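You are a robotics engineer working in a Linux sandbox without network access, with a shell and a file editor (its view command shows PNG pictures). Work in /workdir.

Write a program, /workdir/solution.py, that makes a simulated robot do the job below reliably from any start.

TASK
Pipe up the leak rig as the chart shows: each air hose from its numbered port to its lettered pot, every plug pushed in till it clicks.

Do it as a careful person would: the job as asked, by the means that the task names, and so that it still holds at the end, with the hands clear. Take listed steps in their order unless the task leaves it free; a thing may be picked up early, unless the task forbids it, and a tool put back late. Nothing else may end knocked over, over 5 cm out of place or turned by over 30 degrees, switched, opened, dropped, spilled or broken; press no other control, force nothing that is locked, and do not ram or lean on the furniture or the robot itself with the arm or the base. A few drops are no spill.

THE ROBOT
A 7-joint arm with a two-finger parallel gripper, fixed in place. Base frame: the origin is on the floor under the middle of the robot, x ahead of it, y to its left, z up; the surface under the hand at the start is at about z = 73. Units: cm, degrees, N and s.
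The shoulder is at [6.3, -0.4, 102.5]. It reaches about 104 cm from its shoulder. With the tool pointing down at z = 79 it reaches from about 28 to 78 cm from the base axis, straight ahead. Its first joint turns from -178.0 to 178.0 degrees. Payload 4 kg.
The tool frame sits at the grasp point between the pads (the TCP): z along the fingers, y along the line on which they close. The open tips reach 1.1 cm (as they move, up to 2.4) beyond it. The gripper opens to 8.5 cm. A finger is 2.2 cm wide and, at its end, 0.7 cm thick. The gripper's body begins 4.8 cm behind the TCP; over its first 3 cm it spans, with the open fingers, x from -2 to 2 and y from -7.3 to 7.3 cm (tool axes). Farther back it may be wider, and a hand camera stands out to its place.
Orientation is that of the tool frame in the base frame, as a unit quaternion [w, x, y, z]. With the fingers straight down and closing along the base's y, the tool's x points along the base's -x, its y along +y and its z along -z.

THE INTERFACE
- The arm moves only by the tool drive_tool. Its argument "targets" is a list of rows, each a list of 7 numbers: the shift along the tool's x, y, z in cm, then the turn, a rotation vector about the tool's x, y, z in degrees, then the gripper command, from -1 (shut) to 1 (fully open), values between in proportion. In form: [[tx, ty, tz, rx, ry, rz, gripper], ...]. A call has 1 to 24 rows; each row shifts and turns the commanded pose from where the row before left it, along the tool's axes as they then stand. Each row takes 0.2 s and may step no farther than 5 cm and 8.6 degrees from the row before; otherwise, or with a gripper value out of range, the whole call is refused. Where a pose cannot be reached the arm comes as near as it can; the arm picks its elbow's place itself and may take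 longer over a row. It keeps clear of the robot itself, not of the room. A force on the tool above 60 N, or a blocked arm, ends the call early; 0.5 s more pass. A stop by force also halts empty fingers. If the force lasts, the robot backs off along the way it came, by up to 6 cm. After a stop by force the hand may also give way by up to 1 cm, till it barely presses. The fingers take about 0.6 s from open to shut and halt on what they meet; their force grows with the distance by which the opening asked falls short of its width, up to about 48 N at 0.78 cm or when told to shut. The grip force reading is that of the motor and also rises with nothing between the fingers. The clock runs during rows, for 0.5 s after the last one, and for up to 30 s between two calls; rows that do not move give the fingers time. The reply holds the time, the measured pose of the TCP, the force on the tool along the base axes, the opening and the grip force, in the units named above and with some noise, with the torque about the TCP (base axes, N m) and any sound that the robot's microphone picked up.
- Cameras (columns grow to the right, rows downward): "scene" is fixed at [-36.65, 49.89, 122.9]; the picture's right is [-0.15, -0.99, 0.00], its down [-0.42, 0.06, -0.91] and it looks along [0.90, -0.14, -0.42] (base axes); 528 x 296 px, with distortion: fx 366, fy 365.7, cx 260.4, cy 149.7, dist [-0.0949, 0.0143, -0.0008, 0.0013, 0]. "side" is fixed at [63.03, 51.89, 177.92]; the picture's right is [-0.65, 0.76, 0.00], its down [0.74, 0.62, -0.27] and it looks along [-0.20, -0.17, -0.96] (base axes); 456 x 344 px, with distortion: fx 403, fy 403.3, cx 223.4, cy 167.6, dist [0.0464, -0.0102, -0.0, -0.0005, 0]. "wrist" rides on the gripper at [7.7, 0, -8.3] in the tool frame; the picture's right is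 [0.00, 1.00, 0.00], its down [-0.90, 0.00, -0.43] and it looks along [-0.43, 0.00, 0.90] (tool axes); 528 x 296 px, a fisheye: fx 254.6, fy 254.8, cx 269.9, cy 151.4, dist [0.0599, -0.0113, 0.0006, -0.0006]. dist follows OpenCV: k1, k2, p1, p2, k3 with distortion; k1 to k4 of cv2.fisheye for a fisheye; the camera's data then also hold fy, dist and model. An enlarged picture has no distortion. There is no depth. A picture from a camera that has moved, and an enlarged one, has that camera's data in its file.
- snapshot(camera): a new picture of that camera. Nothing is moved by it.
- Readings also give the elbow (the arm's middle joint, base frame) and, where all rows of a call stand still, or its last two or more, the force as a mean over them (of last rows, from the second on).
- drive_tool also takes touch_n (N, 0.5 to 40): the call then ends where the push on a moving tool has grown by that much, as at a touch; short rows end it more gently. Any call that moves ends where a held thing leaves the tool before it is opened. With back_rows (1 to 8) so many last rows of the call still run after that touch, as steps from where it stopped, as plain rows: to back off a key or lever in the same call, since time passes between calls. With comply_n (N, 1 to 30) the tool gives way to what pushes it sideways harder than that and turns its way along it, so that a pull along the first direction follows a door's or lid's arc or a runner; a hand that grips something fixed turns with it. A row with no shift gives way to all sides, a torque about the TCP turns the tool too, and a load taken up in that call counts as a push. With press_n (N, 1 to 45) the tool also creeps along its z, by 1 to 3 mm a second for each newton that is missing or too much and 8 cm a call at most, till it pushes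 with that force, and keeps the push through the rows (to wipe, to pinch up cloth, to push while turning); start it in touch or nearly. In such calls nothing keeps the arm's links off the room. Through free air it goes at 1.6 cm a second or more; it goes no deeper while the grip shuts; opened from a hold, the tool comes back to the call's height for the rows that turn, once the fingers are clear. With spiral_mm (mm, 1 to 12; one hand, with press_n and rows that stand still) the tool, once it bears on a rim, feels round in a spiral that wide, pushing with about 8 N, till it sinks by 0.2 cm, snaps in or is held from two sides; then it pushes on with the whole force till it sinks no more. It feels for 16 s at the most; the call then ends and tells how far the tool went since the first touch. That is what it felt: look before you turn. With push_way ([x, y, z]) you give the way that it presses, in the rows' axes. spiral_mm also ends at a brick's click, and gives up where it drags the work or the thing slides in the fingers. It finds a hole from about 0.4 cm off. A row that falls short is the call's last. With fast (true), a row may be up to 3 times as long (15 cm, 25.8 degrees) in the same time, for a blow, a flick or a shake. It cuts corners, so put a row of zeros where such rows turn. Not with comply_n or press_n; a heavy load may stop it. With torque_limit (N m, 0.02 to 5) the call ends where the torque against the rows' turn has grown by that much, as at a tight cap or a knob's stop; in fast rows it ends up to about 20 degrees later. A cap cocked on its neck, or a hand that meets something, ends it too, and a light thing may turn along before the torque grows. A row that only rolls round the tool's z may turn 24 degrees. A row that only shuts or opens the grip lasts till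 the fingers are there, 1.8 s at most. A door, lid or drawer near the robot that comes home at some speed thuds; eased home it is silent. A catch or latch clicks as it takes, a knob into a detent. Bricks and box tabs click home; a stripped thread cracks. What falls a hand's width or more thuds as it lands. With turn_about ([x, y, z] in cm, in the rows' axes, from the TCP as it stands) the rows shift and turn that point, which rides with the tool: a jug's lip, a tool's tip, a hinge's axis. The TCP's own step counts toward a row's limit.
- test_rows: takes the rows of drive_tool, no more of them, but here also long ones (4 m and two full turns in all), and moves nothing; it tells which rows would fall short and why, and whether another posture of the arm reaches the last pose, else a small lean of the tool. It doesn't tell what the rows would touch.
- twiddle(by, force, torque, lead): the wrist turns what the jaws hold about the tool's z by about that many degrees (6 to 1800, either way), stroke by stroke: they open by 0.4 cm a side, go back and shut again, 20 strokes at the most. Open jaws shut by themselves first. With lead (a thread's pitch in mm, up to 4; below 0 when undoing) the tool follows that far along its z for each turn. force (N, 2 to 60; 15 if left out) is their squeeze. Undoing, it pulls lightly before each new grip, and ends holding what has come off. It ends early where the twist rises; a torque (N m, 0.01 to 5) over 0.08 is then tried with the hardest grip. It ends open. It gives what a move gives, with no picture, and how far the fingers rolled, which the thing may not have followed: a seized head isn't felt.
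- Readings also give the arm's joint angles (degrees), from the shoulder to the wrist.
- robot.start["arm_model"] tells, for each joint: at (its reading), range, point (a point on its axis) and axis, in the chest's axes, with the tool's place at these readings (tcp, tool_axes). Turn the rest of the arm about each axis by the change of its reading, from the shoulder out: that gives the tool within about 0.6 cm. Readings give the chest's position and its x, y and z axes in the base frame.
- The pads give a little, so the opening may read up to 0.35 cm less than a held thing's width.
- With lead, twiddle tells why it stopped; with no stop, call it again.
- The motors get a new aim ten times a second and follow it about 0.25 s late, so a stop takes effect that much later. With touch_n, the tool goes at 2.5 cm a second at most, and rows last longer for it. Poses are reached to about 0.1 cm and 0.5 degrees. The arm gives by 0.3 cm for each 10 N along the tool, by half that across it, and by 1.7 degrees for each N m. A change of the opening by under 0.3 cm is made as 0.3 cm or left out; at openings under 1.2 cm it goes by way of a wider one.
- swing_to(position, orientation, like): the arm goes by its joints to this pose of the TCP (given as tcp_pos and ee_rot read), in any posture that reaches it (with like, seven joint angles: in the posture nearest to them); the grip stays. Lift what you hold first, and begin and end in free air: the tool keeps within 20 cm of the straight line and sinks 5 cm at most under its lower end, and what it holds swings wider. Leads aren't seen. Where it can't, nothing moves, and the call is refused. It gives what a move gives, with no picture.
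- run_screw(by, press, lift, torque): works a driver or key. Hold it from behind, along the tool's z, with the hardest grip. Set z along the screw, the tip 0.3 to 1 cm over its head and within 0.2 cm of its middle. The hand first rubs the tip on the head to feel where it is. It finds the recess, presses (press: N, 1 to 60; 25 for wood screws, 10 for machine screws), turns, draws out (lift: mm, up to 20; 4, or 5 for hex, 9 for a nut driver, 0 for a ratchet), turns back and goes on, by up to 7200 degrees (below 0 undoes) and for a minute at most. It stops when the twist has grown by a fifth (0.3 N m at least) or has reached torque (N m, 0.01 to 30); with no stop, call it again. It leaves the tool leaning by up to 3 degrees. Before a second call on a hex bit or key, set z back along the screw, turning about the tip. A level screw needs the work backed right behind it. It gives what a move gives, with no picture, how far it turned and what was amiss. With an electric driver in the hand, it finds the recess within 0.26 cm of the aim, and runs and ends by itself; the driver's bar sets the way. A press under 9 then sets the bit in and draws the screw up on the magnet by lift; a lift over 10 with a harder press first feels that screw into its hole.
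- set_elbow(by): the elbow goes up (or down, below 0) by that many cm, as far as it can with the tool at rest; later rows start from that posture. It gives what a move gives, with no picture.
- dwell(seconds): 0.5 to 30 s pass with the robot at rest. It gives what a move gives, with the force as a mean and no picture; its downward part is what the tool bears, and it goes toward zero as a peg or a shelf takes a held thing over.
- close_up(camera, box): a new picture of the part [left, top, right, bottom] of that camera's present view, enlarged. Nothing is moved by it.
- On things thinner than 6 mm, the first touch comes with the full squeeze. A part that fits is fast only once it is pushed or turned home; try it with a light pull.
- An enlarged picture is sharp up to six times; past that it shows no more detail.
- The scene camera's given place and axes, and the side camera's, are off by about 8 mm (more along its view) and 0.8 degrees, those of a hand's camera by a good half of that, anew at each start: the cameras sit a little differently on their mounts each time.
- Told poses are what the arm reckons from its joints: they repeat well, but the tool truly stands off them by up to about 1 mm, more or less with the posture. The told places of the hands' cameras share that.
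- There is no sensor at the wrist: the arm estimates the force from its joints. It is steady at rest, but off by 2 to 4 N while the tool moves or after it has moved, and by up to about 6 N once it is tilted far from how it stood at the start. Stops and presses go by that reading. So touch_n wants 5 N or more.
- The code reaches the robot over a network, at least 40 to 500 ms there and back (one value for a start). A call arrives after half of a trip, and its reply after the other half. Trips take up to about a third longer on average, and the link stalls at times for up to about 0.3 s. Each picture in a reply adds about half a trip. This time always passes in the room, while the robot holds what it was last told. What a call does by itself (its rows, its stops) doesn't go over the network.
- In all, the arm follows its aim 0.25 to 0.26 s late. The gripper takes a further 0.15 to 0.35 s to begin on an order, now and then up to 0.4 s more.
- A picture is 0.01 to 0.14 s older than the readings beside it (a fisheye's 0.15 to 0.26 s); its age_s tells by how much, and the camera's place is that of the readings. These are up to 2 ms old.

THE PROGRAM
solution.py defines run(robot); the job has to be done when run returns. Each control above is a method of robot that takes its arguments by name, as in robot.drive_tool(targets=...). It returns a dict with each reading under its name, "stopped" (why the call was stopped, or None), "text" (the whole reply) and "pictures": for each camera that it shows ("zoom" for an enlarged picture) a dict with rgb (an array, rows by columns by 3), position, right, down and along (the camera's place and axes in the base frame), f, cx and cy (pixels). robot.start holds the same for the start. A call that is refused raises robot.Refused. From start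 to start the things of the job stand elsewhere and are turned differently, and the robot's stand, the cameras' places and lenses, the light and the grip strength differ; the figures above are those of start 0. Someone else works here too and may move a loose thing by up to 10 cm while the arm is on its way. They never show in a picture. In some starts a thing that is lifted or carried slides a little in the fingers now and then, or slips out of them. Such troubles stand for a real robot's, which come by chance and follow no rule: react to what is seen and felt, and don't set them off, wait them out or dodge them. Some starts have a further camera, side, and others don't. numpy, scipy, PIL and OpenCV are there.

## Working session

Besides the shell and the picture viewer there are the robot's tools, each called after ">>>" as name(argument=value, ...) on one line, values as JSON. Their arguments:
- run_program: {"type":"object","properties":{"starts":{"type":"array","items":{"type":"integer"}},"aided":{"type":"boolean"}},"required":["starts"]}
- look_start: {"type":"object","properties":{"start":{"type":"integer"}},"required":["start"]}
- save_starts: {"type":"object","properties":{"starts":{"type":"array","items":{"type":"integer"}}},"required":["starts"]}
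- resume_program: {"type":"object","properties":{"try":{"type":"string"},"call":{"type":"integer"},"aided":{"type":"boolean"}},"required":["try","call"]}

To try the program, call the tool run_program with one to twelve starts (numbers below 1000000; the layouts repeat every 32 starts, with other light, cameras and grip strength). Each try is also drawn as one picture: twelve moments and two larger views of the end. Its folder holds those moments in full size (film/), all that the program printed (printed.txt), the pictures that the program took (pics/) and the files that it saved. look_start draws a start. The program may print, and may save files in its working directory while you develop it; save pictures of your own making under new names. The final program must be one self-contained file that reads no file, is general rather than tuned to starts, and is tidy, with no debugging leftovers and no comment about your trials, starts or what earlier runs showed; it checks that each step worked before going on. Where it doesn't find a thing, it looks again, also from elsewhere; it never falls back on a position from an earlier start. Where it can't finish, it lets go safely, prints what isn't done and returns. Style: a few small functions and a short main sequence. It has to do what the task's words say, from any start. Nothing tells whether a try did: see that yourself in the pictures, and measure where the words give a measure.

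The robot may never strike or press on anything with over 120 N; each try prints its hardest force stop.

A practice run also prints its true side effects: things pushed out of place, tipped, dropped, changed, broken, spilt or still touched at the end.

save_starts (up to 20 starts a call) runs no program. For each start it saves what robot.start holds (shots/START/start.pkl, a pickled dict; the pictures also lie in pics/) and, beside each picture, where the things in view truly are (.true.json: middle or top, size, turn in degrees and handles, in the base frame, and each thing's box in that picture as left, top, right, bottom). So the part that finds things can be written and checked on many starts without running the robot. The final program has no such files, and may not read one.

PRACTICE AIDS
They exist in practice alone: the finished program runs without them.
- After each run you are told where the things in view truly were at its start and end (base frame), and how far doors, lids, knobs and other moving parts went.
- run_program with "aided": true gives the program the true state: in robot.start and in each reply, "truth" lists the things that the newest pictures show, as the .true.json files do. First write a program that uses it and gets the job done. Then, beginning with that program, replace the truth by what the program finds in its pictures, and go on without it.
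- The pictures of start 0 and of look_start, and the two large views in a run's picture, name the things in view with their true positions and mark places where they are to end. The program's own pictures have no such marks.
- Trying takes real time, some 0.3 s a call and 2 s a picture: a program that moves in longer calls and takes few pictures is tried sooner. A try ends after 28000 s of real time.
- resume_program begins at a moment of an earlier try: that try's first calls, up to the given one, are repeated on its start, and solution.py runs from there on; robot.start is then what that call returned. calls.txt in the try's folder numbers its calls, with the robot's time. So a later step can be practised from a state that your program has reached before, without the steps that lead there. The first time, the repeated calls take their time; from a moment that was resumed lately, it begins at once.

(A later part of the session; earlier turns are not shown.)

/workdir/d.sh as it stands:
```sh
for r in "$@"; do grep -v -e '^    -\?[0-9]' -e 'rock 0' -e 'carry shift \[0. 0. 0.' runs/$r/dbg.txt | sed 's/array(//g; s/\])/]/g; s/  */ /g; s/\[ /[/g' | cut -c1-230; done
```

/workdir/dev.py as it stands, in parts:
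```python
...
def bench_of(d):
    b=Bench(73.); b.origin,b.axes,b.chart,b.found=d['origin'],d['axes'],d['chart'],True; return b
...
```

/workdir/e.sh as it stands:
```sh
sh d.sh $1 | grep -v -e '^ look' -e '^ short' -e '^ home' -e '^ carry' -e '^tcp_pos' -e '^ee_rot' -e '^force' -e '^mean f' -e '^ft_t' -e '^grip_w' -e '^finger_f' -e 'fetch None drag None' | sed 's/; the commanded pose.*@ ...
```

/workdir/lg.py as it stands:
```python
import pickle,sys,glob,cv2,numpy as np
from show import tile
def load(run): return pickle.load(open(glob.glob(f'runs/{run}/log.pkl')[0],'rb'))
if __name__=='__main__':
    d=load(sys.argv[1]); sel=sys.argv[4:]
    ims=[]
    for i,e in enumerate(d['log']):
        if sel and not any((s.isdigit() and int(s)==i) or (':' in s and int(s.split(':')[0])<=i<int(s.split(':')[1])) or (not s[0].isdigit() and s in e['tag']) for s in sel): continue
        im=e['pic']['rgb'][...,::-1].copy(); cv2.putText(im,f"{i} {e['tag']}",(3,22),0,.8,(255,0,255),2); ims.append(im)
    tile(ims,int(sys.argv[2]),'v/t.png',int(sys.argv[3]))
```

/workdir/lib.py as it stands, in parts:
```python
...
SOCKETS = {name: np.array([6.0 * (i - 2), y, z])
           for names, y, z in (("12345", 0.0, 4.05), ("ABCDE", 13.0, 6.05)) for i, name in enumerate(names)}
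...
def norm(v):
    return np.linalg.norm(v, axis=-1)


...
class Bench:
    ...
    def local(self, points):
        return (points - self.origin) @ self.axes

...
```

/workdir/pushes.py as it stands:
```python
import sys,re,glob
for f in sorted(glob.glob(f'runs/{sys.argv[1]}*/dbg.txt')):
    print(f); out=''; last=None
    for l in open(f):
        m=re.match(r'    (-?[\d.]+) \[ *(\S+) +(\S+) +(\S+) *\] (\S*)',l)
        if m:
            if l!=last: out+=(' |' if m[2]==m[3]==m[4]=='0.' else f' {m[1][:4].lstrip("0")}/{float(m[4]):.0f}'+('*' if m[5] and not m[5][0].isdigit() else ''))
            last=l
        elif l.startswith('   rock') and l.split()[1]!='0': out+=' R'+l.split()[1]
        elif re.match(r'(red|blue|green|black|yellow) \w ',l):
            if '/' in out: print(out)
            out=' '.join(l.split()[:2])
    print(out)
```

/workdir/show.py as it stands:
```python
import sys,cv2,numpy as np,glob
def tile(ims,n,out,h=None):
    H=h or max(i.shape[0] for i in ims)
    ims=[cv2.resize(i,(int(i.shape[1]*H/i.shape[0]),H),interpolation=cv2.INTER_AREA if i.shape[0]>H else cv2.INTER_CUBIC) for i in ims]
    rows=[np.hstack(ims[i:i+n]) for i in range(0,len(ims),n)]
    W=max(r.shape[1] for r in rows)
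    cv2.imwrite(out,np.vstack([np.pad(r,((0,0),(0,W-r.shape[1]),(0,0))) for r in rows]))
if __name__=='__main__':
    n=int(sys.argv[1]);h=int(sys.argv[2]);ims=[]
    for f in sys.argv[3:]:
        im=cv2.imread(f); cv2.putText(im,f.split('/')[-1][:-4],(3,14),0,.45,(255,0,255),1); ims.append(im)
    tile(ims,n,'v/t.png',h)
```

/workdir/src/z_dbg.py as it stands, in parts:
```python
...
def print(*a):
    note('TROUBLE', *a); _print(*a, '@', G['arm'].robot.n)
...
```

```bash
cd /workdir; sh e.sh 029_start5 | awk '/state 9 /{f=1} /state 24 /{f=0} f' | cut -c1-175; echo =====; sh e.sh 029_start9 | awk '/state 2 /{f=1} /state 6 /{f=0} /state 14 /{f=1} /state 28 /{f=0} f' | cut -c1-175
```

```text
== state 9 call 636 t=1082 real=1493
red B [([-21.54, 2.61, 1.19], [-0.91, 0.05, -0.4 ], 1.0)] (50, 3.4, 0.11, [0.3, -1. ], 1.0, 5.7, [53., 53., -19., 86., 4., 31., 69.])
 FORCED drag None
 lean [-0.97 -0.26 0. ] far end [-12. 0. 4.05] [77. 70. 0. 42. 48. 89. 62.] 2.7
 heard snap @ 703
== state 10 call 720 t=1208 real=1684
green A [([-20.66, 4.25, 0.83], [0.99, -0.15, -0. ], 0.97), ([-19.97, 8.27, 0.82], [0.99, -0.17, -0.01], 0.96)] (58, 2.6, -0.12, [0.5, -0.8], 1.0, 6.2, [83., 77., 0., 31., 26.
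 lean [-0.26 -0.97 0. ] far end [-32.3 4.51 0.75] [78. 48. 0. 106. -66. -44. -152.] 3.2
TROUBLE green hose, socket A: the plug jammed in the socket's mouth
 !! drive_tool stopped in row 3: the force on the tool changed by as much as was asked @ 789
 !! swing_to the held thing left the tool @ 790
== state 11 call 796 t=1329 real=1846
green A [([-17.01, 11.59, 1.08], [-0.72, -0.6 , -0.34], 0.96), ([-12.21, 12.82, 7.8 ], [0.02, -0.02, -1. ], 0.81)] (35, 3.4, -0.03, [-0.6, -0.8], 1.0, 1.4, [77., 58., -0., 63.
 lean [0.97 0.26 0. ] far end [-32.3 4.51 0.75] [44. 68. 0. 35. -33. 89. -70.] 1.3
TROUBLE green hose, socket A: the plug jammed in the socket's mouth
 !! drive_tool stopped in row 3: the force on the tool changed by as much as was asked @ 885
== state 12 call 890 t=1486 real=2074
green A [([-12.2 , 12.8 , 8.03], [0.02, -0.06, -1. ], 0.8)] (35, 3.4, -0.03, [-0.5, -0.9], 1.0, 4.3, [69., 46., -0., 90., 47., 25., 108.])
 lean [-0.26 -0.97 0. ] far end [-33.82 15.8 0.75] [70. 43. -0. 90. 51. 28. 98.] 0.7
TROUBLE green hose, socket A: the hose caught on something
 !! drive_tool stopped in row 3: the force on the tool changed by as much as was asked @ 945
== state 13 call 950 t=1580 real=2186
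green A [([-20.7 , 20.82, 1.16], [0.89, -0.24, -0.38], 0.93), ([-9.71, 9.79, 1.65], [-0.22, -0.98, -0.04], 0.71)] (66, 2.6, -0.34, [0., -1.], 0.9, 7.3, [71., 73., -0., 36., 18
 lean [-0.42 -0.91 0. ] far end [-32.3 4.51 0.75] [83. 56. 0. 99. -77. -57. -153.] 2.7
TROUBLE green hose, socket A: the hose caught on something
== state 14 call 999 t=1666 real=2307
green A [([-21.42, 20.24, 1.13], [0.92, -0.07, -0.37], 0.92)] (50, 2.6, -0.56, [0.2, -1. ], 0.8, 9.0, [87., 78., 31., 34., 6., 63., -154.])
 lean [-0.26 -0.97 0. ] far end [-33.82 15.8 0.75] [76. 45. 0. 103. -78. -34. -137.] 3.1
TROUBLE green hose, socket A: the hose caught on something
== state 15 call 1045 t=1742 real=2417
green A [([-22.15, 19.27, 1.21], [0.91, 0.18, -0.38], 0.9)] (50, 3.4, -0.35, [0.3, -1. ], 0.9, 8.0, [76., 73., -0., 37., 27., 63., -133.])
 lean [-0.26 -0.97 0. ] far end [-33.23 7.23 0.75] [76. 45. 0. 103. -76. -36. -140.] 2.0
TROUBLE green hose, socket A: the hose caught on something
== state 16 call 1095 t=1823 real=2539
green A [([-21.51, 19.08, 1.17], [0.89, 0.27, -0.38], 0.91)] (35, 3.4, -0.35, [0.5, -0.9], 0.9, 10.1, [83., 82., 15., 21., 22., 77., -129.])
TROUBLE green hose, socket A: the fingers closed to 0.26 cm instead of 1.5
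== state 17 call 1128 t=1880 real=2600
green A [([-20.94, 19.88, 0.83], [0.73, 0.68, -0.04], 0.81)] (35, 3.4, -0.01, [0.8, -0.6], 1.0, 13.0, [89., 84., 15., 31., 41., 70., -106.])
 fetch (75, 3.4, -0.13, [0.2, -1. ], 1.0, 13.5, [69., 72., -0., 36., 11., 62., -77.]) drag None
 lean [0.97 0.26 0. ] far end [-33.82 15.8 0.75] [44. 68. 0. 34. -33. 89. -70.] 1.1
TROUBLE green hose, socket A: the hose caught on something
== state 18 call 1176 t=1958 real=2716
green 3 [([-20.71, 19.87, 0.84], [0.33, 0.95, 0.01], 0.88)] (35, 3.4, -0.01, [0.8, -0.6], 1.0, 14.8, [91., 69., 16., 76., 82., 33., -134.])
 fetch (75, 3.4, -0.01, [0.3, -1. ], 1.0, 14.6, [69., 71., -0., 39., 12., 59., -49.]) drag None
 lean [-0.08 -1. 0. ] far end [-21.27 5.62 0.75] [37. 34. -27. 127. -60. -28. -130.] 3.1
 rock 5
 rock -5
TROUBLE green hose, socket 3: the plug jammed in the socket's mouth
== state 19 call 1286 t=2124 real=3283
green 3 [([-16.56, 16.9 , 0.74], [-0.21, -0.98, 0.01], 0.94)] None
 fetch (-120, 2.0, 0.23, [0.5, -0.9], 1.0, 7.3, [75., 65., -0., 59., 40., 48., -64.]) drag None
 lay at [36. 0. 0.75] [0.97 -0.26 0. ] 2.185712543922821 [1.39 63.77 0.01 53.25 -26.78 79.82 127.4 ]
== state 20 call 1332 t=2200 real=3380
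green 3 [([35.79, -0.19, 0.93], [0.88, -0.45, -0.12], 0.98)] (42, 3.4, 0.0, [0.7, -0.8], 1.0, 2.9, [35., 67., 0., 64., 42., 70., -129.])
 lean [0.97 0.26 0. ] far end [-20.35 8.35 0.75] [20. 58. -18. 71. -23. 75. -53.] 3.5
 heard snap @ 1407
TROUBLE the plug is not home in socket 3
== state 21 call 1435 t=2366 real=3607
blue E [([22.39, 12.82, 0.8 ], [-0.99, 0.16, -0. ], 1.0), ([21.59, 7.61, 0.81], [-1. , 0.07, 0. ], 1.0)] (42, 3.4, -0.0, [0.7, -0.7], 1.0, 3.5, [6., 83., -15., 31., -26., 93.,
 lean [-0.26 -0.97 0. ] far end [33.27 7.38 0.75] [28. 41. -23. 109. -62. -25. -122.] 2.8
 heard snap @ 1511
== state 22 call 1516 t=2490 real=3812
blue 4 [([17.95, 12.78, 1.14], [0.86, -0.36, -0.37], 1.0)] (58, 3.4, 0.12, [0.5, -0.8], 0.9, 21.6, [38., 73., 0., 32., 8., 84., -104.])
 fetch (-120, 2.6, -0.0, [0.5, -0.9], 0.9, 5.2, [11., 75., 0., 52., -53., 76., 126.]) drag None
 lay at [32.35 4.65 0.75] [0.93 -0.38 0. ] 3.828229185392763 [4.79 63.36 0.01 54.6 -29.12 73.94 118.9 ]
== state 23 call 1559 t=2561 real=3893
blue 4 [([19.37, 9.06, 1.48], [0.19, -0.82, -0.54], 0.98)] (66, 3.4, 0.21, [-0.2, -1. ], 1.0, 9.8, [24., 60., -0., 64., -18., 59., -129.])
 lean [-0.7 -0.71 0. ] far end [12. 13. 6.05] [79. 54. 0. 121. 99. 65. 6.] 4.1
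 rock 5
 rock -5
TROUBLE blue hose, socket 4: the plug jammed in the socket's mouth
=====
== state 2 call 231 t=482 real=572
yellow 2 [([17.22, 6.38, 1. ], [0.15, -0.95, -0.28], 1.0)] None
 fetch None drag (-90, 3.4, -0.01, [0.2, -1. ], 1.0, -0.0, [33., 59., -0., 63., -8., 48., 32.])
 !! drive_tool stopped in row 2: the force on the tool changed by as much as was asked @ 246
 !! drive_tool stopped in row 2: the force on the tool changed by as much as was asked @ 247
TROUBLE yellow hose, socket 2: the fingers met something before they were round the plug
== state 3 call 252 t=530 real=612
yellow 2 [([17.25, 6.39, 0.99], [0.15, -0.95, -0.26], 1.0)] None
 fetch None drag (-110, 2.6, -0.6, [0.7, -0.8], 0.8, 4.1, [14., 73., 0., 53., -58., 69., 71.])
 lay at [18.64 3.19 0.75] [0.79 -0.61 0. ] 7.370301314245633 [22.56 51.71 -0.02 76.02 -25.61 49.8 91.2 ]
== state 4 call 289 t=608 real=714
yellow 2 [] None
 fetch None drag (-90, 3.4, 0.62, [0.8, -0.6], 0.8, 0.8, [11., 75., -16., 42., -50., 70., 154.])
 lay at [18.64 3.19 0.75] [0.92 -0.39 0. ] 7.433252808827834 [32.55 55.33 -0.01 65.27 0.01 59.4 79.94]
TROUBLE yellow hose, socket 2: the hose caught on something
== state 5 call 341 t=725 real=864
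yellow 2 [([4.29, 5.97, 1.58], [-0.62, -0.78, -0.04], 1.0)] None
 fetch (90, 3.4, 0.01, [-0., -1.], 1.0, 1.4, [46., 58., -0., 66., 1., 54., 140.]) drag None
 lay at [23.38 -0.49 0.75] [0.99 -0.14 0. ] 6.873224931954987 [36.27 53.08 18.62 72.29 -18.33 57.62 -67.23]
== state 14 call 1022 t=2056 real=2734
green A [([-26.71, 2.79, 0.79], [0.58, -0.81, -0.03], 1.0), ([-28.92, 1.52, 1.01], [-0.06, -0.98, 0.17], 1.0)] None
 fetch (120, 3.4, -0.23, [-0.3, -0.9], 1.0, 4.7, [86., 61., -0., 64., 30., 52., 122.]) drag None
 lay at [-27. -6. 0.75] [-1. -0.08 0. ] 2.1207719859991334 [89.84 70.47 0.01 37.57 22.81 92.29 46.95]
== state 15 call 1068 t=2155 real=2849
green A [([-27.31, -6.22, 0.89], [-0.99, -0.07, -0.12], 1.0)] (42, 3.4, 0.0, [0.7, -0.8], 1.0, 3.2, [46., 59., -17., 88., -44., 39., 121.])
 lean [-0.58 -0.82 0. ] far end [-33.83 10.25 0.75] [75. 54. -0. 72. 54. 49. 79.] 4.6
 heard snap @ 1145
== state 16 call 1150 t=2304 real=3109
green 3 [([-15.01, 14.87, 2.09], [-0.74, -0.26, -0.61], 0.95)] None
 FORCED drag None
TROUBLE green hose, socket 3: the green plug can't be reached
== state 17 call 1166 t=2343 real=3141
green 3 [] None
 fetch None drag (70, 3.4, -0.12, [0., -1.], 1.0, 1.0, [56., 64., -0., 32., -2., 77., -60.])
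 lay at [-28. 13.09 0.75] [-0.96 0.26 0. ] 6.016927078243277 [63.39 71.41 -0.02 31.68 -18.1 66.66 62.33]
 !! swing_to the arm was blocked @ 1201
TROUBLE green hose, socket 3: a swing was stopped: the arm was blocked; the commanded pose is now the measured one
== state 18 call 1214 t=2454 real=3264
green 3 [([-16.15, 15.13, 1.53], [-0.81, -0.14, -0.56], 0.56)] None
 fetch (75, 3.4, 0.2, [0.3, -1. ], 0.8, 3.9, [71., 71., -0., 39., 24., 63., 71.]) drag None
 lay at [-33.83 10.25 0.75] [-0.92 0.39 0. ] 7.240355798299092 [70.81 71.06 -0.02 30.57 -11.11 67.06 45.02]
== state 19 call 1258 t=2545 real=3383
green 3 [([-28.98, 10.8 , 0.81], [-0.98, -0.19, -0.01], 0.98)] (58, 2.0, 0.12, [0.5, -0.9], 1.0, 4.7, [58., 74., -0., 39., -35., 64., 105.])
 lean [0.82 -0.58 0. ] far end [-12. 13. 6.05] [21. 51. 0. 107. -87. 56. -26.] 0.7
FORCED no click
TROUBLE green hose, socket 3: the plug did not click
== state 20 call 1329 t=2683 real=3534
 standing [-0.11 0.02 -0.01] [0.03 -0.04 -1. ] 0.61
green 3 [([-0.11, 0.02, 5.64], [0.03, -0.04, -1. ], 0.61)] (28, 3.4, -0.04, [-0., -1.], 0.9, 1.7, [45., 43., -22., 105., 73., 32., 85.])
 lean [1. 0.08 0. ] far end [-12. 13. 6.05] [35. 51. 0. 72. -30. 68. -60.] 0.3
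 !! drive_tool stopped in row 3: the force on the tool passed its limit at 60 N (the readings are from after the stop) @ 1399
 heard snap @ 1399
== state 21 call 1416 t=2862 real=3880
blue E [([23.15, 8.81, 0.79], [-0.99, -0.16, -0. ], 1.0), ([23.78, 4.81, 0.78], [-0.99, -0.14, -0. ], 1.0)] (66, 3.4, 0.0, [0.4, -0.9], 1.0, 6.5, [18., 77., 0., 28., -19., 90.
 lean [0.96 -0.26 0. ] far end [33.22 7.19 0.75] [15. 83. 0. 25. -62. 96. -68.] 6.5
 heard snap @ 1497
== state 22 call 1502 t=3030 real=4119
blue 4 [([20.72, 6.29, 1.7 ], [0.66, 0.33, -0.68], 0.96)] (35, 3.4, -0.0, [0.2, -1. ], 1.0, 1.4, [36., 57., -0., 69., 14., 47., -64.])
 lean [-0.97 -0.25 0. ] far end [12. 13. 6.05] [64. 48. 0. 83. 43. 59. 60.] 1.0
FORCED no click
TROUBLE blue hose, socket 4: the plug did not click
== state 23 call 1573 t=3167 real=4384
 standing [0.11 -0.07 -0.04] [-0.03 0.02 -1. ] 0.38
blue 4 [([6.11, -0.07, 5.61], [-0.03, 0.02, -1. ], 0.38)] (35, 3.4, 0.03, [0., -1.], 0.8, 3.0, [52., 51., -19., 89., 61., 60., 48.])
TROUBLE blue hose, socket 4: the plug is no longer where it was seen
== state 24 call 1595 t=3216 real=4426
 standing [0.12 -0.07 -0.06] [-0.03 0.01 -1. ] 0.4
blue 4 [([6.12, -0.07, 5.59], [-0.03, 0.01, -1. ], 0.4)] (35, 3.4, 0.02, [-0.5, -0.8], 1.0, 6.0, [53., 54., -19., 81., 55., 66., 48.])
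 !! drive_tool stopped in row 2: the force on the tool changed by as much as was asked @ 1618
TROUBLE blue hose, socket 4: the hose could not be lifted
== state 25 call 1623 t=3278 real=4493
 standing [-0.01 0.13 -0.65] [-0.01 -0.02 -1. ] 0.0
 standing [-0.13 0.07 -0.78] [-0.01 0.02 -1. ] 0.0
blue 4 [([9.5 , 6.87, 1.93], [-0.86, -0.39, -0.34], 0.82)] (42, 2.6, 0.37, [-0., -1.], 0.8, 28.9, [19., 70., -16., 50., -19., 72., 155.])
 fetch (-90, 2.0, -0.12, [-0., -1.], 0.9, 19.5, [59., 53., 19., 83., 1., 31., -70.]) drag (-70, 2.6, -0.34, [0.3, -1. ], 0.9, 4.2, [41., 43., -0., 90., -15., 24., -27.])
 lay at [27.43 8.77 0.75] [0.97 0.25 0. ] 5.188785642711502 [34.76 59.49 -0.02 59.11 22.3 54.7 103.31]
TROUBLE blue hose, socket 4: the hose caught on something
== state 26 call 1684 t=3426 real=4680
blue 4 [([9.01, 6.33, 1.56], [-0.36, -0.93, -0.01], 0.93)] None
 fetch (-105, 3.4, 0.11, [-0., -1.], 1.0, 11.6, [47., 54., -0., 78., 19., 38., -36.]) drag (90, 3.4, 0.01, [-0.5, -0.9], 1.0, 1.1, [54., 45., -0., 85., 36., 40., 97.])
 lay at [27.43 8.77 0.75] [0.5 -0.87 0. ] 4.547404224661191 [26.43 68.23 -0.01 35.88 0. 75.88 -131.43]
TROUBLE blue hose, socket 4: the hose caught on something
== state 27 call 1723 t=3522 real=4832
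blue 4 [([9.72, 6.51, 1.75], [-0.13, -0.98, 0.12], 0.89)] None
 fetch (-120, 2.6, -0.4, [-0., -1.], 0.8, 17.0, [28., 51., -0., 94., -62., 27., 56.]) drag (-70, 2.6, -0.38, [0., -1.], 0.9, 3.2, [31., 62., -0., 43., -22., 82., 21.])
 lay at [27.43 8.77 0.75] [1. -0.01 0. ] 5.572641312039991 [35.53 63.75 -0.01 49.27 21.83 65.21 90.53]
 !! swing_to the arm was blocked @ 1749
TROUBLE blue hose, socket 4: a swing was stopped: the arm was blocked; the commanded pose is now the measured one
```

```bash
cd /workdir && python3 pushes.py 029_start2 | cut -c1-260 | sed -E 's/^([a-z]+ .) .*( [^ ]+ \|[^|]*)$/\1 ..\2/'; grep -h -A45 'TROUBLE yellow hose, socket 2: the fingers met' /dev/null; awk '/heard snap/{c++} c==1{n++; if(n>14 && n<75) print}' runs/029_start2/dbg.txt | grep '^    ' | tr -s ' ' | tr '\n' ';' | cut -c1-1500
```

```text
runs/029_start2/dbg.txt
yellow D .. .66/20 | .54/1 .57/3 .48/5 .48/7 .48/10 .48/12 .49/17 .48/20 .5/23 .63/26 .64/29 .67/34 1.05/33*
yellow 2 .. .66/21 | .42/2 .45/6 .44/5 .44/9 .44/13 .49/18 .5/24 .71/26 1.01/26*
black 5 | .1/-0 .23/1 .31/3 .42/6 .58/6 .66/9 .72/13 .73/13 .8/16 1.04/19 1.26/19*
black C .. .88/21 | .45/1 .66/3 .67/5 .62/6 .62/10 .59/11 .6/14 .6/18 .6/24 .61/27 .61/31 .99/29*
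red 1 .. .78/23 | .47/0 .56/4 .55/3 .56/7 .56/11 .55/15 .57/23 .62/27 .63/32 1.03/31*
red B | .07/0 .29/-0 .37/2 .42/4 .43/5 .49/7 .68/7 .71/10 .8/12 .83/15 .84/14 .89/18 1.29/17*
green A .. .77/22 | .47/-0 .5/2 .53/5 .5/6 .51/10 .51/12 .51/13 .51/18 .52/22 .55/25 .83/28 1.03/26*
green 3 .. .79/19 | .51/-0 .58/4 .54/4 .54/9
green 3 .. .98/20 | .5/0 .68/-0 .86/0 .88/3 .82/4 .82/10 .82/13 .83/18 .84/24 .85/28 1.03/32*
blue E .. .74/20 | .51/1 .54/3 .47/5 .47/7 .48/9 .48/12 .48/15 .48/18 .49/22 .73/23 .98/23*
blue 4 | .03/-0 .18/-1 .27/1 .34/4 .43/7 .66/8 .67/11 .73/13 .73/12 .77/17 1.17/18*
 0.21 [-0.2 0. 1.4] 1.49; 0.25 [-1.1 -1.3 4.1] 1.49; 0.25 [-1.1 -1.3 4.1] 1.49; 0.32 [-1.5 -0.5 6.9] 1.49; 0.41 [-0.2 -0.4 9.4] 1.49; 0.44 [-0.9 0.1 11.1] 1.49; 0.62 [ 0.1 0.3 12. ] 1.49; 0.66 [ 0.2 -0.3 15.2] 1.49; 0.66 [ 0.1 -0.2 15.3] 1.49; 0.66 [-1. -1.1 20.7] 1.49; 0.66 [-1. -1.1 20.7] 1.49; 0.27 [0. 0. 0.] 0.71; 0.42 [0.3 0.6 1.5] 0.71; 0.45 [-0. -0. 5.7] 0.71; 0.44 [-0.1 0.6 5. ] 0.65; 0.44 [-0.6 -0.2 8.9] 0.65; 0.44 [-0.6 -0.7 12.8] 0.65; 0.49 [-1.1 0.3 18.1] 0.65; 0.5 [-2.2 -0.6 23.8] 0.65; 0.71 [-0.8 -0.7 26.3] 0.65;
```

```bash
cd /workdir && cat > land.py <<'E'
import re,sys,glob,numpy as np
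from lib import SOCKETS
rows={}
for f in sorted(sum([glob.glob(f'runs/{p}*/dbg.txt') for p in sys.argv[1:]],[])):
    T=open(f).read().replace('array(','').split('== state')[1:]
    for a,b in zip(T,T[1:]):
        ha,hb=[re.search(r'^(red|yellow|green|blue|black) (.) \[(.*)',x,re.M) for x in (a,b)]
        m=re.search(r'far end \[([^\]]*)\]',a)
        if not(ha and hb and m) or 'heard snap' not in a or ha[1]!=hb[1] or ha[2]==hb[2]: continue
        far=np.array(m[1].split(),float); S=SOCKETS[ha[2]]
        p=re.findall(r'\[([^\[\]]*)\]',hb[3])
        if not hb[3].startswith('('): rows.setdefault(ha[1]+ha[2],[]).append('none'); continue
        c,ax=[np.array(x.split(','),float) for x in p[:2]]; w=(far-S)[:2]/22; n=np.array([-w[1],w[0]])
        rows.setdefault(ha[1]+ha[2],[]).append(f"{np.degrees(np.arctan2(w[1],w[0])):.0f}:({(c-S)[:2]@w:.0f},{(c-S)[:2]@n:.0f})a{np.degrees(np.arctan2(ax[:2]@n,ax[:2]@w)):.0f}")
for k,v in rows.items(): print(k,' '.join(v))
E
python3 land.py 025 026 029; cat src/t_film.py
```

```text
yellowD -23:(19,-0)a-26 -22:(17,2)a-32 -22:(21,4)a-13 -30:(16,8)a-0 -23:(18,-0)a-33 -22:(17,4)a-19 -30:(10,5)a-17 -30:(20,6)a-14 150:(17,4)a67 -30:(20,0)a-24 -30:(10,5)a-18 -38:(13,2)a-43
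black5 22:(10,-3)a23 -15:(11,4)a58 30:(19,1)a32 -0:(19,-1)a30 -16:(9,7)a-8 -15:(12,1)a45 8:(14,7)a-14 7:(12,6)a-16 15:(8,7)a-110 -7:(14,-3)a23 8:(7,-0)a-13 7:(20,-7)a-35
red1 142:(21,-1)a-23 158:(6,-2)a6 150:(6,-2)a-3 149:(7,-1)a6 173:(11,-2)a-2 -180:(10,-2)a0 173:(16,-4)a15 150:(7,-3)a-6 143:(6,-1)a7 -180:(10,-3)a-3 172:(20,-2)a-28
greenA -143:(5,-1)a33 -165:(14,2)a47 -172:(6,2)a-10 -166:(5,-8)a-11 -150:(3,-4)a-16 -157:(6,-0)a16 180:(5,-4)a0 -172:(5,2)a-23 -157:(13,-4)a21 173:(6,-2)a74 -173:(3,-2)a12
blueE -30:(8,-2)a38 -22:(6,1)a-26 -15:(4,8)a6 -38:(15,-3)a33 -8:(7,14)a102 0:(6,3)a-7 -30:(7,-0)a30 -15:(6,0)a-41 -15:(8,6)a-10 -37:(11,13)a85 -15:(6,1)a-8 -15:(10,-4)a42
_swing = Arm.swing
def swing(s, q):
    _swing(s, q)
    if s.trail: shot('sw', 38)
Arm.swing = swing
_seat = seat
def seat(*a):
    raise SystemError
```

```bash
cd /workdir && python3 - <<'E'
from dev import *
d=load('029_start2')
e=[e for e in d['log'] if e['tag'].startswith('S-hang')]
print([x['tag'] for x in e]); print(e[1]['truth'][:3])
b=bench_of(d)
for x in e:
    print(x['tag'],[b.local(np.array(t['centre'])).round(1).tolist() for t in x['truth'] if t['name']=='hose plug'])
tile([x['pic']['rgb'][...,::-1] for x in e],3,'v/t.png',400)
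E
```

```text
['S-hang_and_trail@105', 'S-hang_and_trail@150', 'S-hang_and_trail@316', 'S-hang_and_trail@466', 'S-hang_and_trail@613', 'S-hang_and_trail@885']
[{'name': 'air hose', 'centre': [11.7, 47.6, 73.3], 'corners': [[18.6, 44.5, 73.7], [19.1, 48.9, 73.7], [6.6, 50.3, 73.2], [5.9, 46.6, 73.1]], 'top_z': 73.7}, {'name': 'hose plug', 'centre': [20.8, 44.3, 73.7], 'size': [1.5, 1.5, 4.6], 'yaw': -103.0, 'tilt': 90, 'foot_top_z': [73.0, 74.5]}, {'name': 'hose plug', 'centre': [21.3, 48.6, 73.7], 'size': [1.5, 1.5, 4.6], 'yaw': -100.0, 'tilt': 90, 'foot_top_z': [73.0, 74.5]}]
S-hang_and_trail@105 [[-25.5, -5.2, 0.6], [-28.2, -1.8, 0.6], [40.2, -2.3, 5.1], [17.6, -4.3, 0.8], [-19.9, 1.2, 0.6], [-19.8, 5.6, 0.6], [25.7, 6.3, 0.6], [27.1, 10.4, 0.6], [-21.4, 14.9, 0.6], [-20.8, 19.2, 0.6]]
S-hang_and_trail@150 [[-25.5, -5.2, 0.6], [-28.2, -1.8, 0.6], [6.1, 13.1, 11.2], [23.2, 2.4, 1.2], [-19.9, 1.2, 0.6], [-19.8, 5.6, 0.6], [25.7, 6.3, 0.6], [27.1, 10.4, 0.6], [-21.4, 14.9, 0.6], [-20.8, 19.2, 0.6]]
S-hang_and_trail@316 [[-25.5, -5.2, 0.6], [-28.2, -1.8, 0.6], [5.9, 12.9, 7.0], [-6.0, -0.1, 5.1], [-19.9, 1.2, 0.6], [-19.8, 5.6, 0.6], [25.7, 6.3, 0.6], [27.1, 10.4, 0.6], [12.0, 0.0, 9.1], [25.7, -4.4, 1.0]]
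S-hang_and_trail@466 [[-12.0, -0.0, 9.1], [-17.3, 6.2, 1.5], [6.0, 12.9, 7.0], [-6.0, -0.1, 5.1], [-19.9, 1.2, 0.6], [-19.9, 5.5, 0.6], [25.7, 6.3, 0.6], [27.1, 10.4, 0.6], [12.1, -0.1, 5.0], [0.1, 13.0, 7.0]]
S-hang_and_trail@613 [[-11.9, -0.1, 5.0], [-6.0, 12.9, 7.0], [6.0, 12.9, 7.0], [-5.9, -0.1, 5.1], [-12.0, 13.0, 11.2], [-27.0, 11.2, 1.4], [25.7, 6.3, 0.6], [27.1, 10.4, 0.6], [12.1, -0.1, 5.0], [0.1, 13.0, 7.0]]
S-hang_and_trail@885 [[-11.9, -0.1, 5.0], [-6.0, 12.9, 7.0], [6.0, 12.9, 7.0], [-5.9, -0.1, 5.1], [-12.0, 12.8, 7.0], [0.0, 0.0, 5.0], [12.1, 13.0, 11.3], [31.6, 3.6, 1.3], [12.1, -0.1, 5.0], [0.1, 13.0, 7.0]]
```

View /workdir/v/t.png

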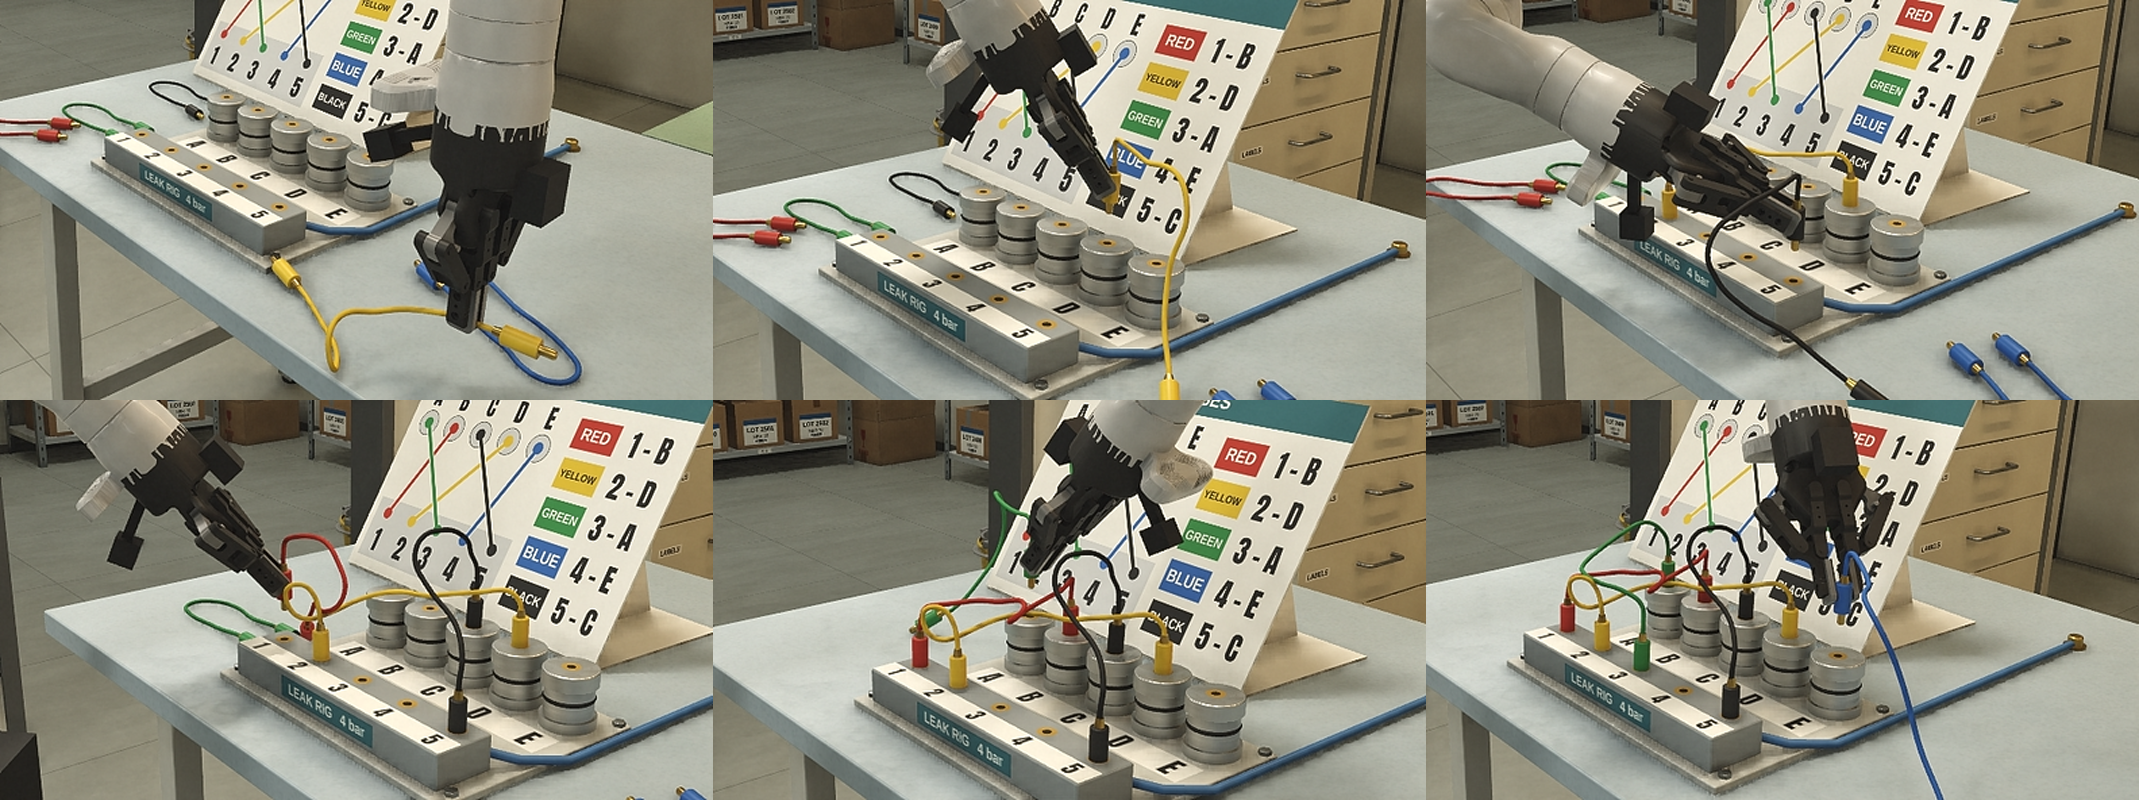

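```bash
cd /workdir && cat > track.py <<'E'
from dev import *
for r in sys.argv[1:]:
    d=load(r); b=bench_of(d); L=d['log']; times={int(l.split()[0]):float(l.split()[1]) for l in open(f'runs/{r}/calls.txt')}
    for i,e in enumerate(L):
        if not e['tag'].startswith('S-hang'): continue
        P=[np.array(t['centre']) for t in e['truth'] if t['name']=='hose plug']
        k=int(np.argmax([p[2]*(abs(b.local(p)[2]-7)>.6) for p in P]))
        if len(P)%2 or b.local(P[k])[2]<8.5: continue
        far=P[k^1]; n0=int(e['tag'].split('@')[1]); out=f"{b.local(P[k]).round()}"
        for x in L[i:i+7]:
            Q=[t for t in x['truth'] or [] if t['name']=='hose plug' and norm(np.array(t['centre'])-P[k])>5 and t['centre'][2]<77]
            if not Q: continue
            q=min(Q,key=lambda t:norm(t['centre']-far)); 
            if norm(q['centre']-far)>12: continue
            far=np.array(q['centre']); n=int(x['tag'].split('@')[1])
            out+=f" | {x['tag'][:6]} {times[n]-times[n0]:.0f}s {norm((far-P[k])[:2]):.0f} t{q['tilt']}"
        print(out)
E
python3 track.py 029_start2 029_start9 026_start1 026_start3 026_start10
```

```text
[ 6. 13. 11.] | S-hang 0s 20 t62 | look_a 2s 20 t67 | S-let_ 56s 20 t77 | scan@1 64s 20 t77 | scan@1 72s 20 t77 | scan@2 76s 20 t77 | pick@2 95s 20 t77
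[12.  0.  9.] | S-hang 0s 14 t70 | look_a 2s 14 t70 | S-let_ 27s 14 t89 | scan@3 41s 14 t89 | scan@3 48s 14 t89 | scan@3 53s 14 t89 | pick@3 62s 14 t89
[-12.  -0.   9.] | S-hang 0s 8 t51 | look_a 2s 8 t51 | S-let_ 46s 6 t48 | scan@5 56s 6 t48 | scan@5 64s 6 t48 | scan@5 68s 6 t48 | pick@5 77s 6 t48
[-12.  13.  11.] | S-hang 0s 15 t56 | look_a 2s 14 t56 | S-let_ 51s 13 t70 | scan@6 69s 13 t70 | scan@6 77s 13 t70 | scan@6 81s 13 t70
[12. 13. 11.] | S-hang 0s 22 t60 | look_a 1s 19 t69 | S-let_ 50s 17 t83 | scan@9 59s 17 t83 | scan@9 66s 17 t83 | scan@9 71s 17 t83 | pick@9 83s 17 t83
[ 6. 13. 11.] | S-hang 0s 13 t66 | look_a 2s 13 t66 | S-let_ 130s 13 t74 | scan@2 139s 13 t74 | scan@2 148s 13 t74 | scan@2 154s 13 t74 | S-let_ 178s 13 t74
[12.  0.  9.] | S-hang 0s 14 t81 | look_a 2s 13 t81 | S-let_ 84s 12 t85 | S-let_ 95s 12 t85 | left_s 106s 12 t85 | left_s 116s 12 t85 | left_s 122s 12 t85
[12. -0.  9.] | S-hang 0s 21 t90 | look_a 2s 21 t90 | S-let_ 59s 22 t90 | scan@7 71s 22 t90 | scan@7 80s 22 t90 | scan@7 86s 22 t90 | pick@7 108s 22 t90
[-12.  -0.   9.] | S-hang 0s 20 t77 | look_a 2s 20 t77 | S-let_ 66s 20 t79 | scan@8 78s 20 t79 | scan@8 90s 20 t79 | scan@8 95s 20 t79 | S-pinc 117s 19 t49
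[-12.  13.  11.] | S-hang 0s 4 t41 | look_a 2s 4 t41 | S-let_ 73s 3 t53 | scan@1 82s 3 t53 | scan@1 93s 3 t53 | scan@1 99s 3 t53 | S-let_ 112s 3 t53
[12. 13. 11.] | S-hang 0s 11 t42 | look_a 2s 11 t42 | S-let_ 73s 11 t48 | scan@1 85s 11 t48 | scan@1 95s 11 t48 | scan@1 100s 11 t48 | pick@1 111s 11 t48
[ 6. 13. 11.] | S-hang 0s 19 t72 | look_a 2s 19 t72 | S-let_ 57s 19 t90 | scan@1 76s 19 t90 | scan@1 85s 19 t90 | scan@1 91s 19 t90 | pick@1 101s 19 t90
[12.  0.  9.] | S-hang 0s 11 t69 | look_a 2s 11 t69 | S-let_ 31s 10 t87 | scan@4 49s 10 t87 | scan@4 58s 10 t87 | scan@4 64s 10 t87 | pick@4 77s 10 t87
[-12.  -0.   9.] | S-hang 0s 21 t73 | look_a 2s 21 t73 | S-let_ 31s 21 t79 | scan@6 46s 21 t79 | scan@6 56s 21 t79 | scan@6 62s 21 t79 | pick@6 75s 21 t79
[-12.  13.  11.] | S-hang 0s 5 t67 | look_a 2s 5 t67 | S-let_ 34s 5 t72 | scan@8 51s 5 t72 | scan@8 62s 5 t72 | scan@8 71s 5 t72 | pick@8 94s 5 t72
[12. 13. 11.] | S-hang 0s 9 t50 | look_a 2s 9 t50 | S-let_ 34s 8 t57 | scan@1 50s 8 t57 | scan@1 58s 8 t57 | scan@1 64s 8 t57 | scan@1 73s 8 t57
[ 6. 13. 11.] | S-hang 0s 17 t68 | look_a 2s 17 t68 | S-let_ 62s 17 t77 | scan@1 71s 17 t77 | scan@1 79s 17 t77 | scan@1 83s 17 t77 | pick@1 101s 17 t77
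[12.  0.  9.] | S-hang 0s 13 t69 | look_a 2s 12 t69 | S-let_ 28s 12 t88 | scan@2 43s 12 t88 | scan@2 51s 12 t88 | scan@2 56s 12 t88 | pick@3 66s 12 t88
[-12.  -0.   9.] | S-hang 0s 10 t69 | look_a 2s 11 t69 | S-let_ 29s 11 t71 | scan@4 40s 11 t71 | scan@4 48s 11 t71 | scan@4 52s 11 t71 | pick@4 62s 11 t71
[-12.  13.  11.] | S-hang 0s 5 t62 | look_a 2s 5 t62 | S-let_ 31s 6 t69 | scan@5 43s 6 t69 | scan@5 52s 6 t69 | scan@5 56s 6 t69 | pick@5 68s 6 t69
[12. 13. 11.] | S-hang 0s 7 t69 | look_a 2s 7 t69 | S-let_ 33s 7 t80 | scan@7 44s 7 t80 | scan@7 53s 7 t80 | scan@7 57s 7 t80 | pick@7 66s 7 t80
[ 6. 13. 11.] | S-hang 0s 17 t69 | look_a 2s 17 t69 | S-let_ 40s 17 t88 | scan@1 60s 17 t88 | scan@1 69s 17 t88 | scan@1 75s 17 t88 | pick@1 90s 17 t88
[12.  0.  9.] | S-hang 0s 12 t69 | look_a 2s 12 t69 | S-let_ 35s 11 t89 | scan@3 51s 11 t89 | scan@3 62s 11 t89 | scan@3 69s 11 t89 | pick@3 84s 11 t89
[-12.  -0.   9.] | S-hang 0s 7 t73 | look_a 2s 7 t73 | S-let_ 158s 7 t73 | scan@5 170s 7 t73 | scan@5 179s 7 t73 | scan@5 184s 7 t73 | pick@5 195s 7 t73
[-25.   3.  15.] | S-hang 0s 5 t69 | S-let_ 22s 4 t90 | scan@6 34s 4 t90 | scan@6 44s 4 t90 | scan@6 49s 4 t90 | pick@7 64s 4 t90 | pick@7 70s 4 t90
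[-23.   3.  29.] | S-hang 0s 8 t6 | S-let_ 27s 2 t84 | scan@7 40s 2 t84 | scan@7 50s 2 t84 | scan@7 55s 2 t84 | pick@7 69s 2 t84 | pick@7 75s 2 t84
[-22.   3.  25.] | S-hang 0s 5 t37 | S-let_ 23s 5 t90 | scan@7 30s 5 t90 | scan@7 40s 5 t90 | scan@7 45s 5 t90 | pick@7 60s 5 t90 | pick@7 66s 5 t90
[-22.   3.  26.] | S-hang 0s 6 t23 | S-let_ 23s 4 t90 | scan@8 33s 4 t90 | scan@8 43s 4 t90 | scan@8 48s 4 t90 | pick@8 63s 4 t90 | pick@8 69s 4 t90
[-22.   3.  24.] | S-hang 0s 6 t38 | S-let_ 23s 6 t90 | scan@8 36s 6 t90 | scan@8 46s 6 t90 | scan@8 74s 6 t90 | pick@8 89s 6 t90 | pick@8 95s 6 t90
[-12.  13.  11.] | S-hang 0s 14 t69 | look_a 2s 14 t69 | S-let_ 42s 14 t81 | scan@9 54s 14 t81 | scan@9 64s 14 t81 | scan@9 70s 14 t81 | pick@9 84s 14 t81
[12. 13. 11.] | S-hang 0s 6 t66 | look_a 2s 6 t66 | S-let_ 34s 6 t70 | scan@1 63s 6 t70 | scan@1 72s 6 t70 | scan@1 78s 6 t70 | pick@1 92s 6 t70
```

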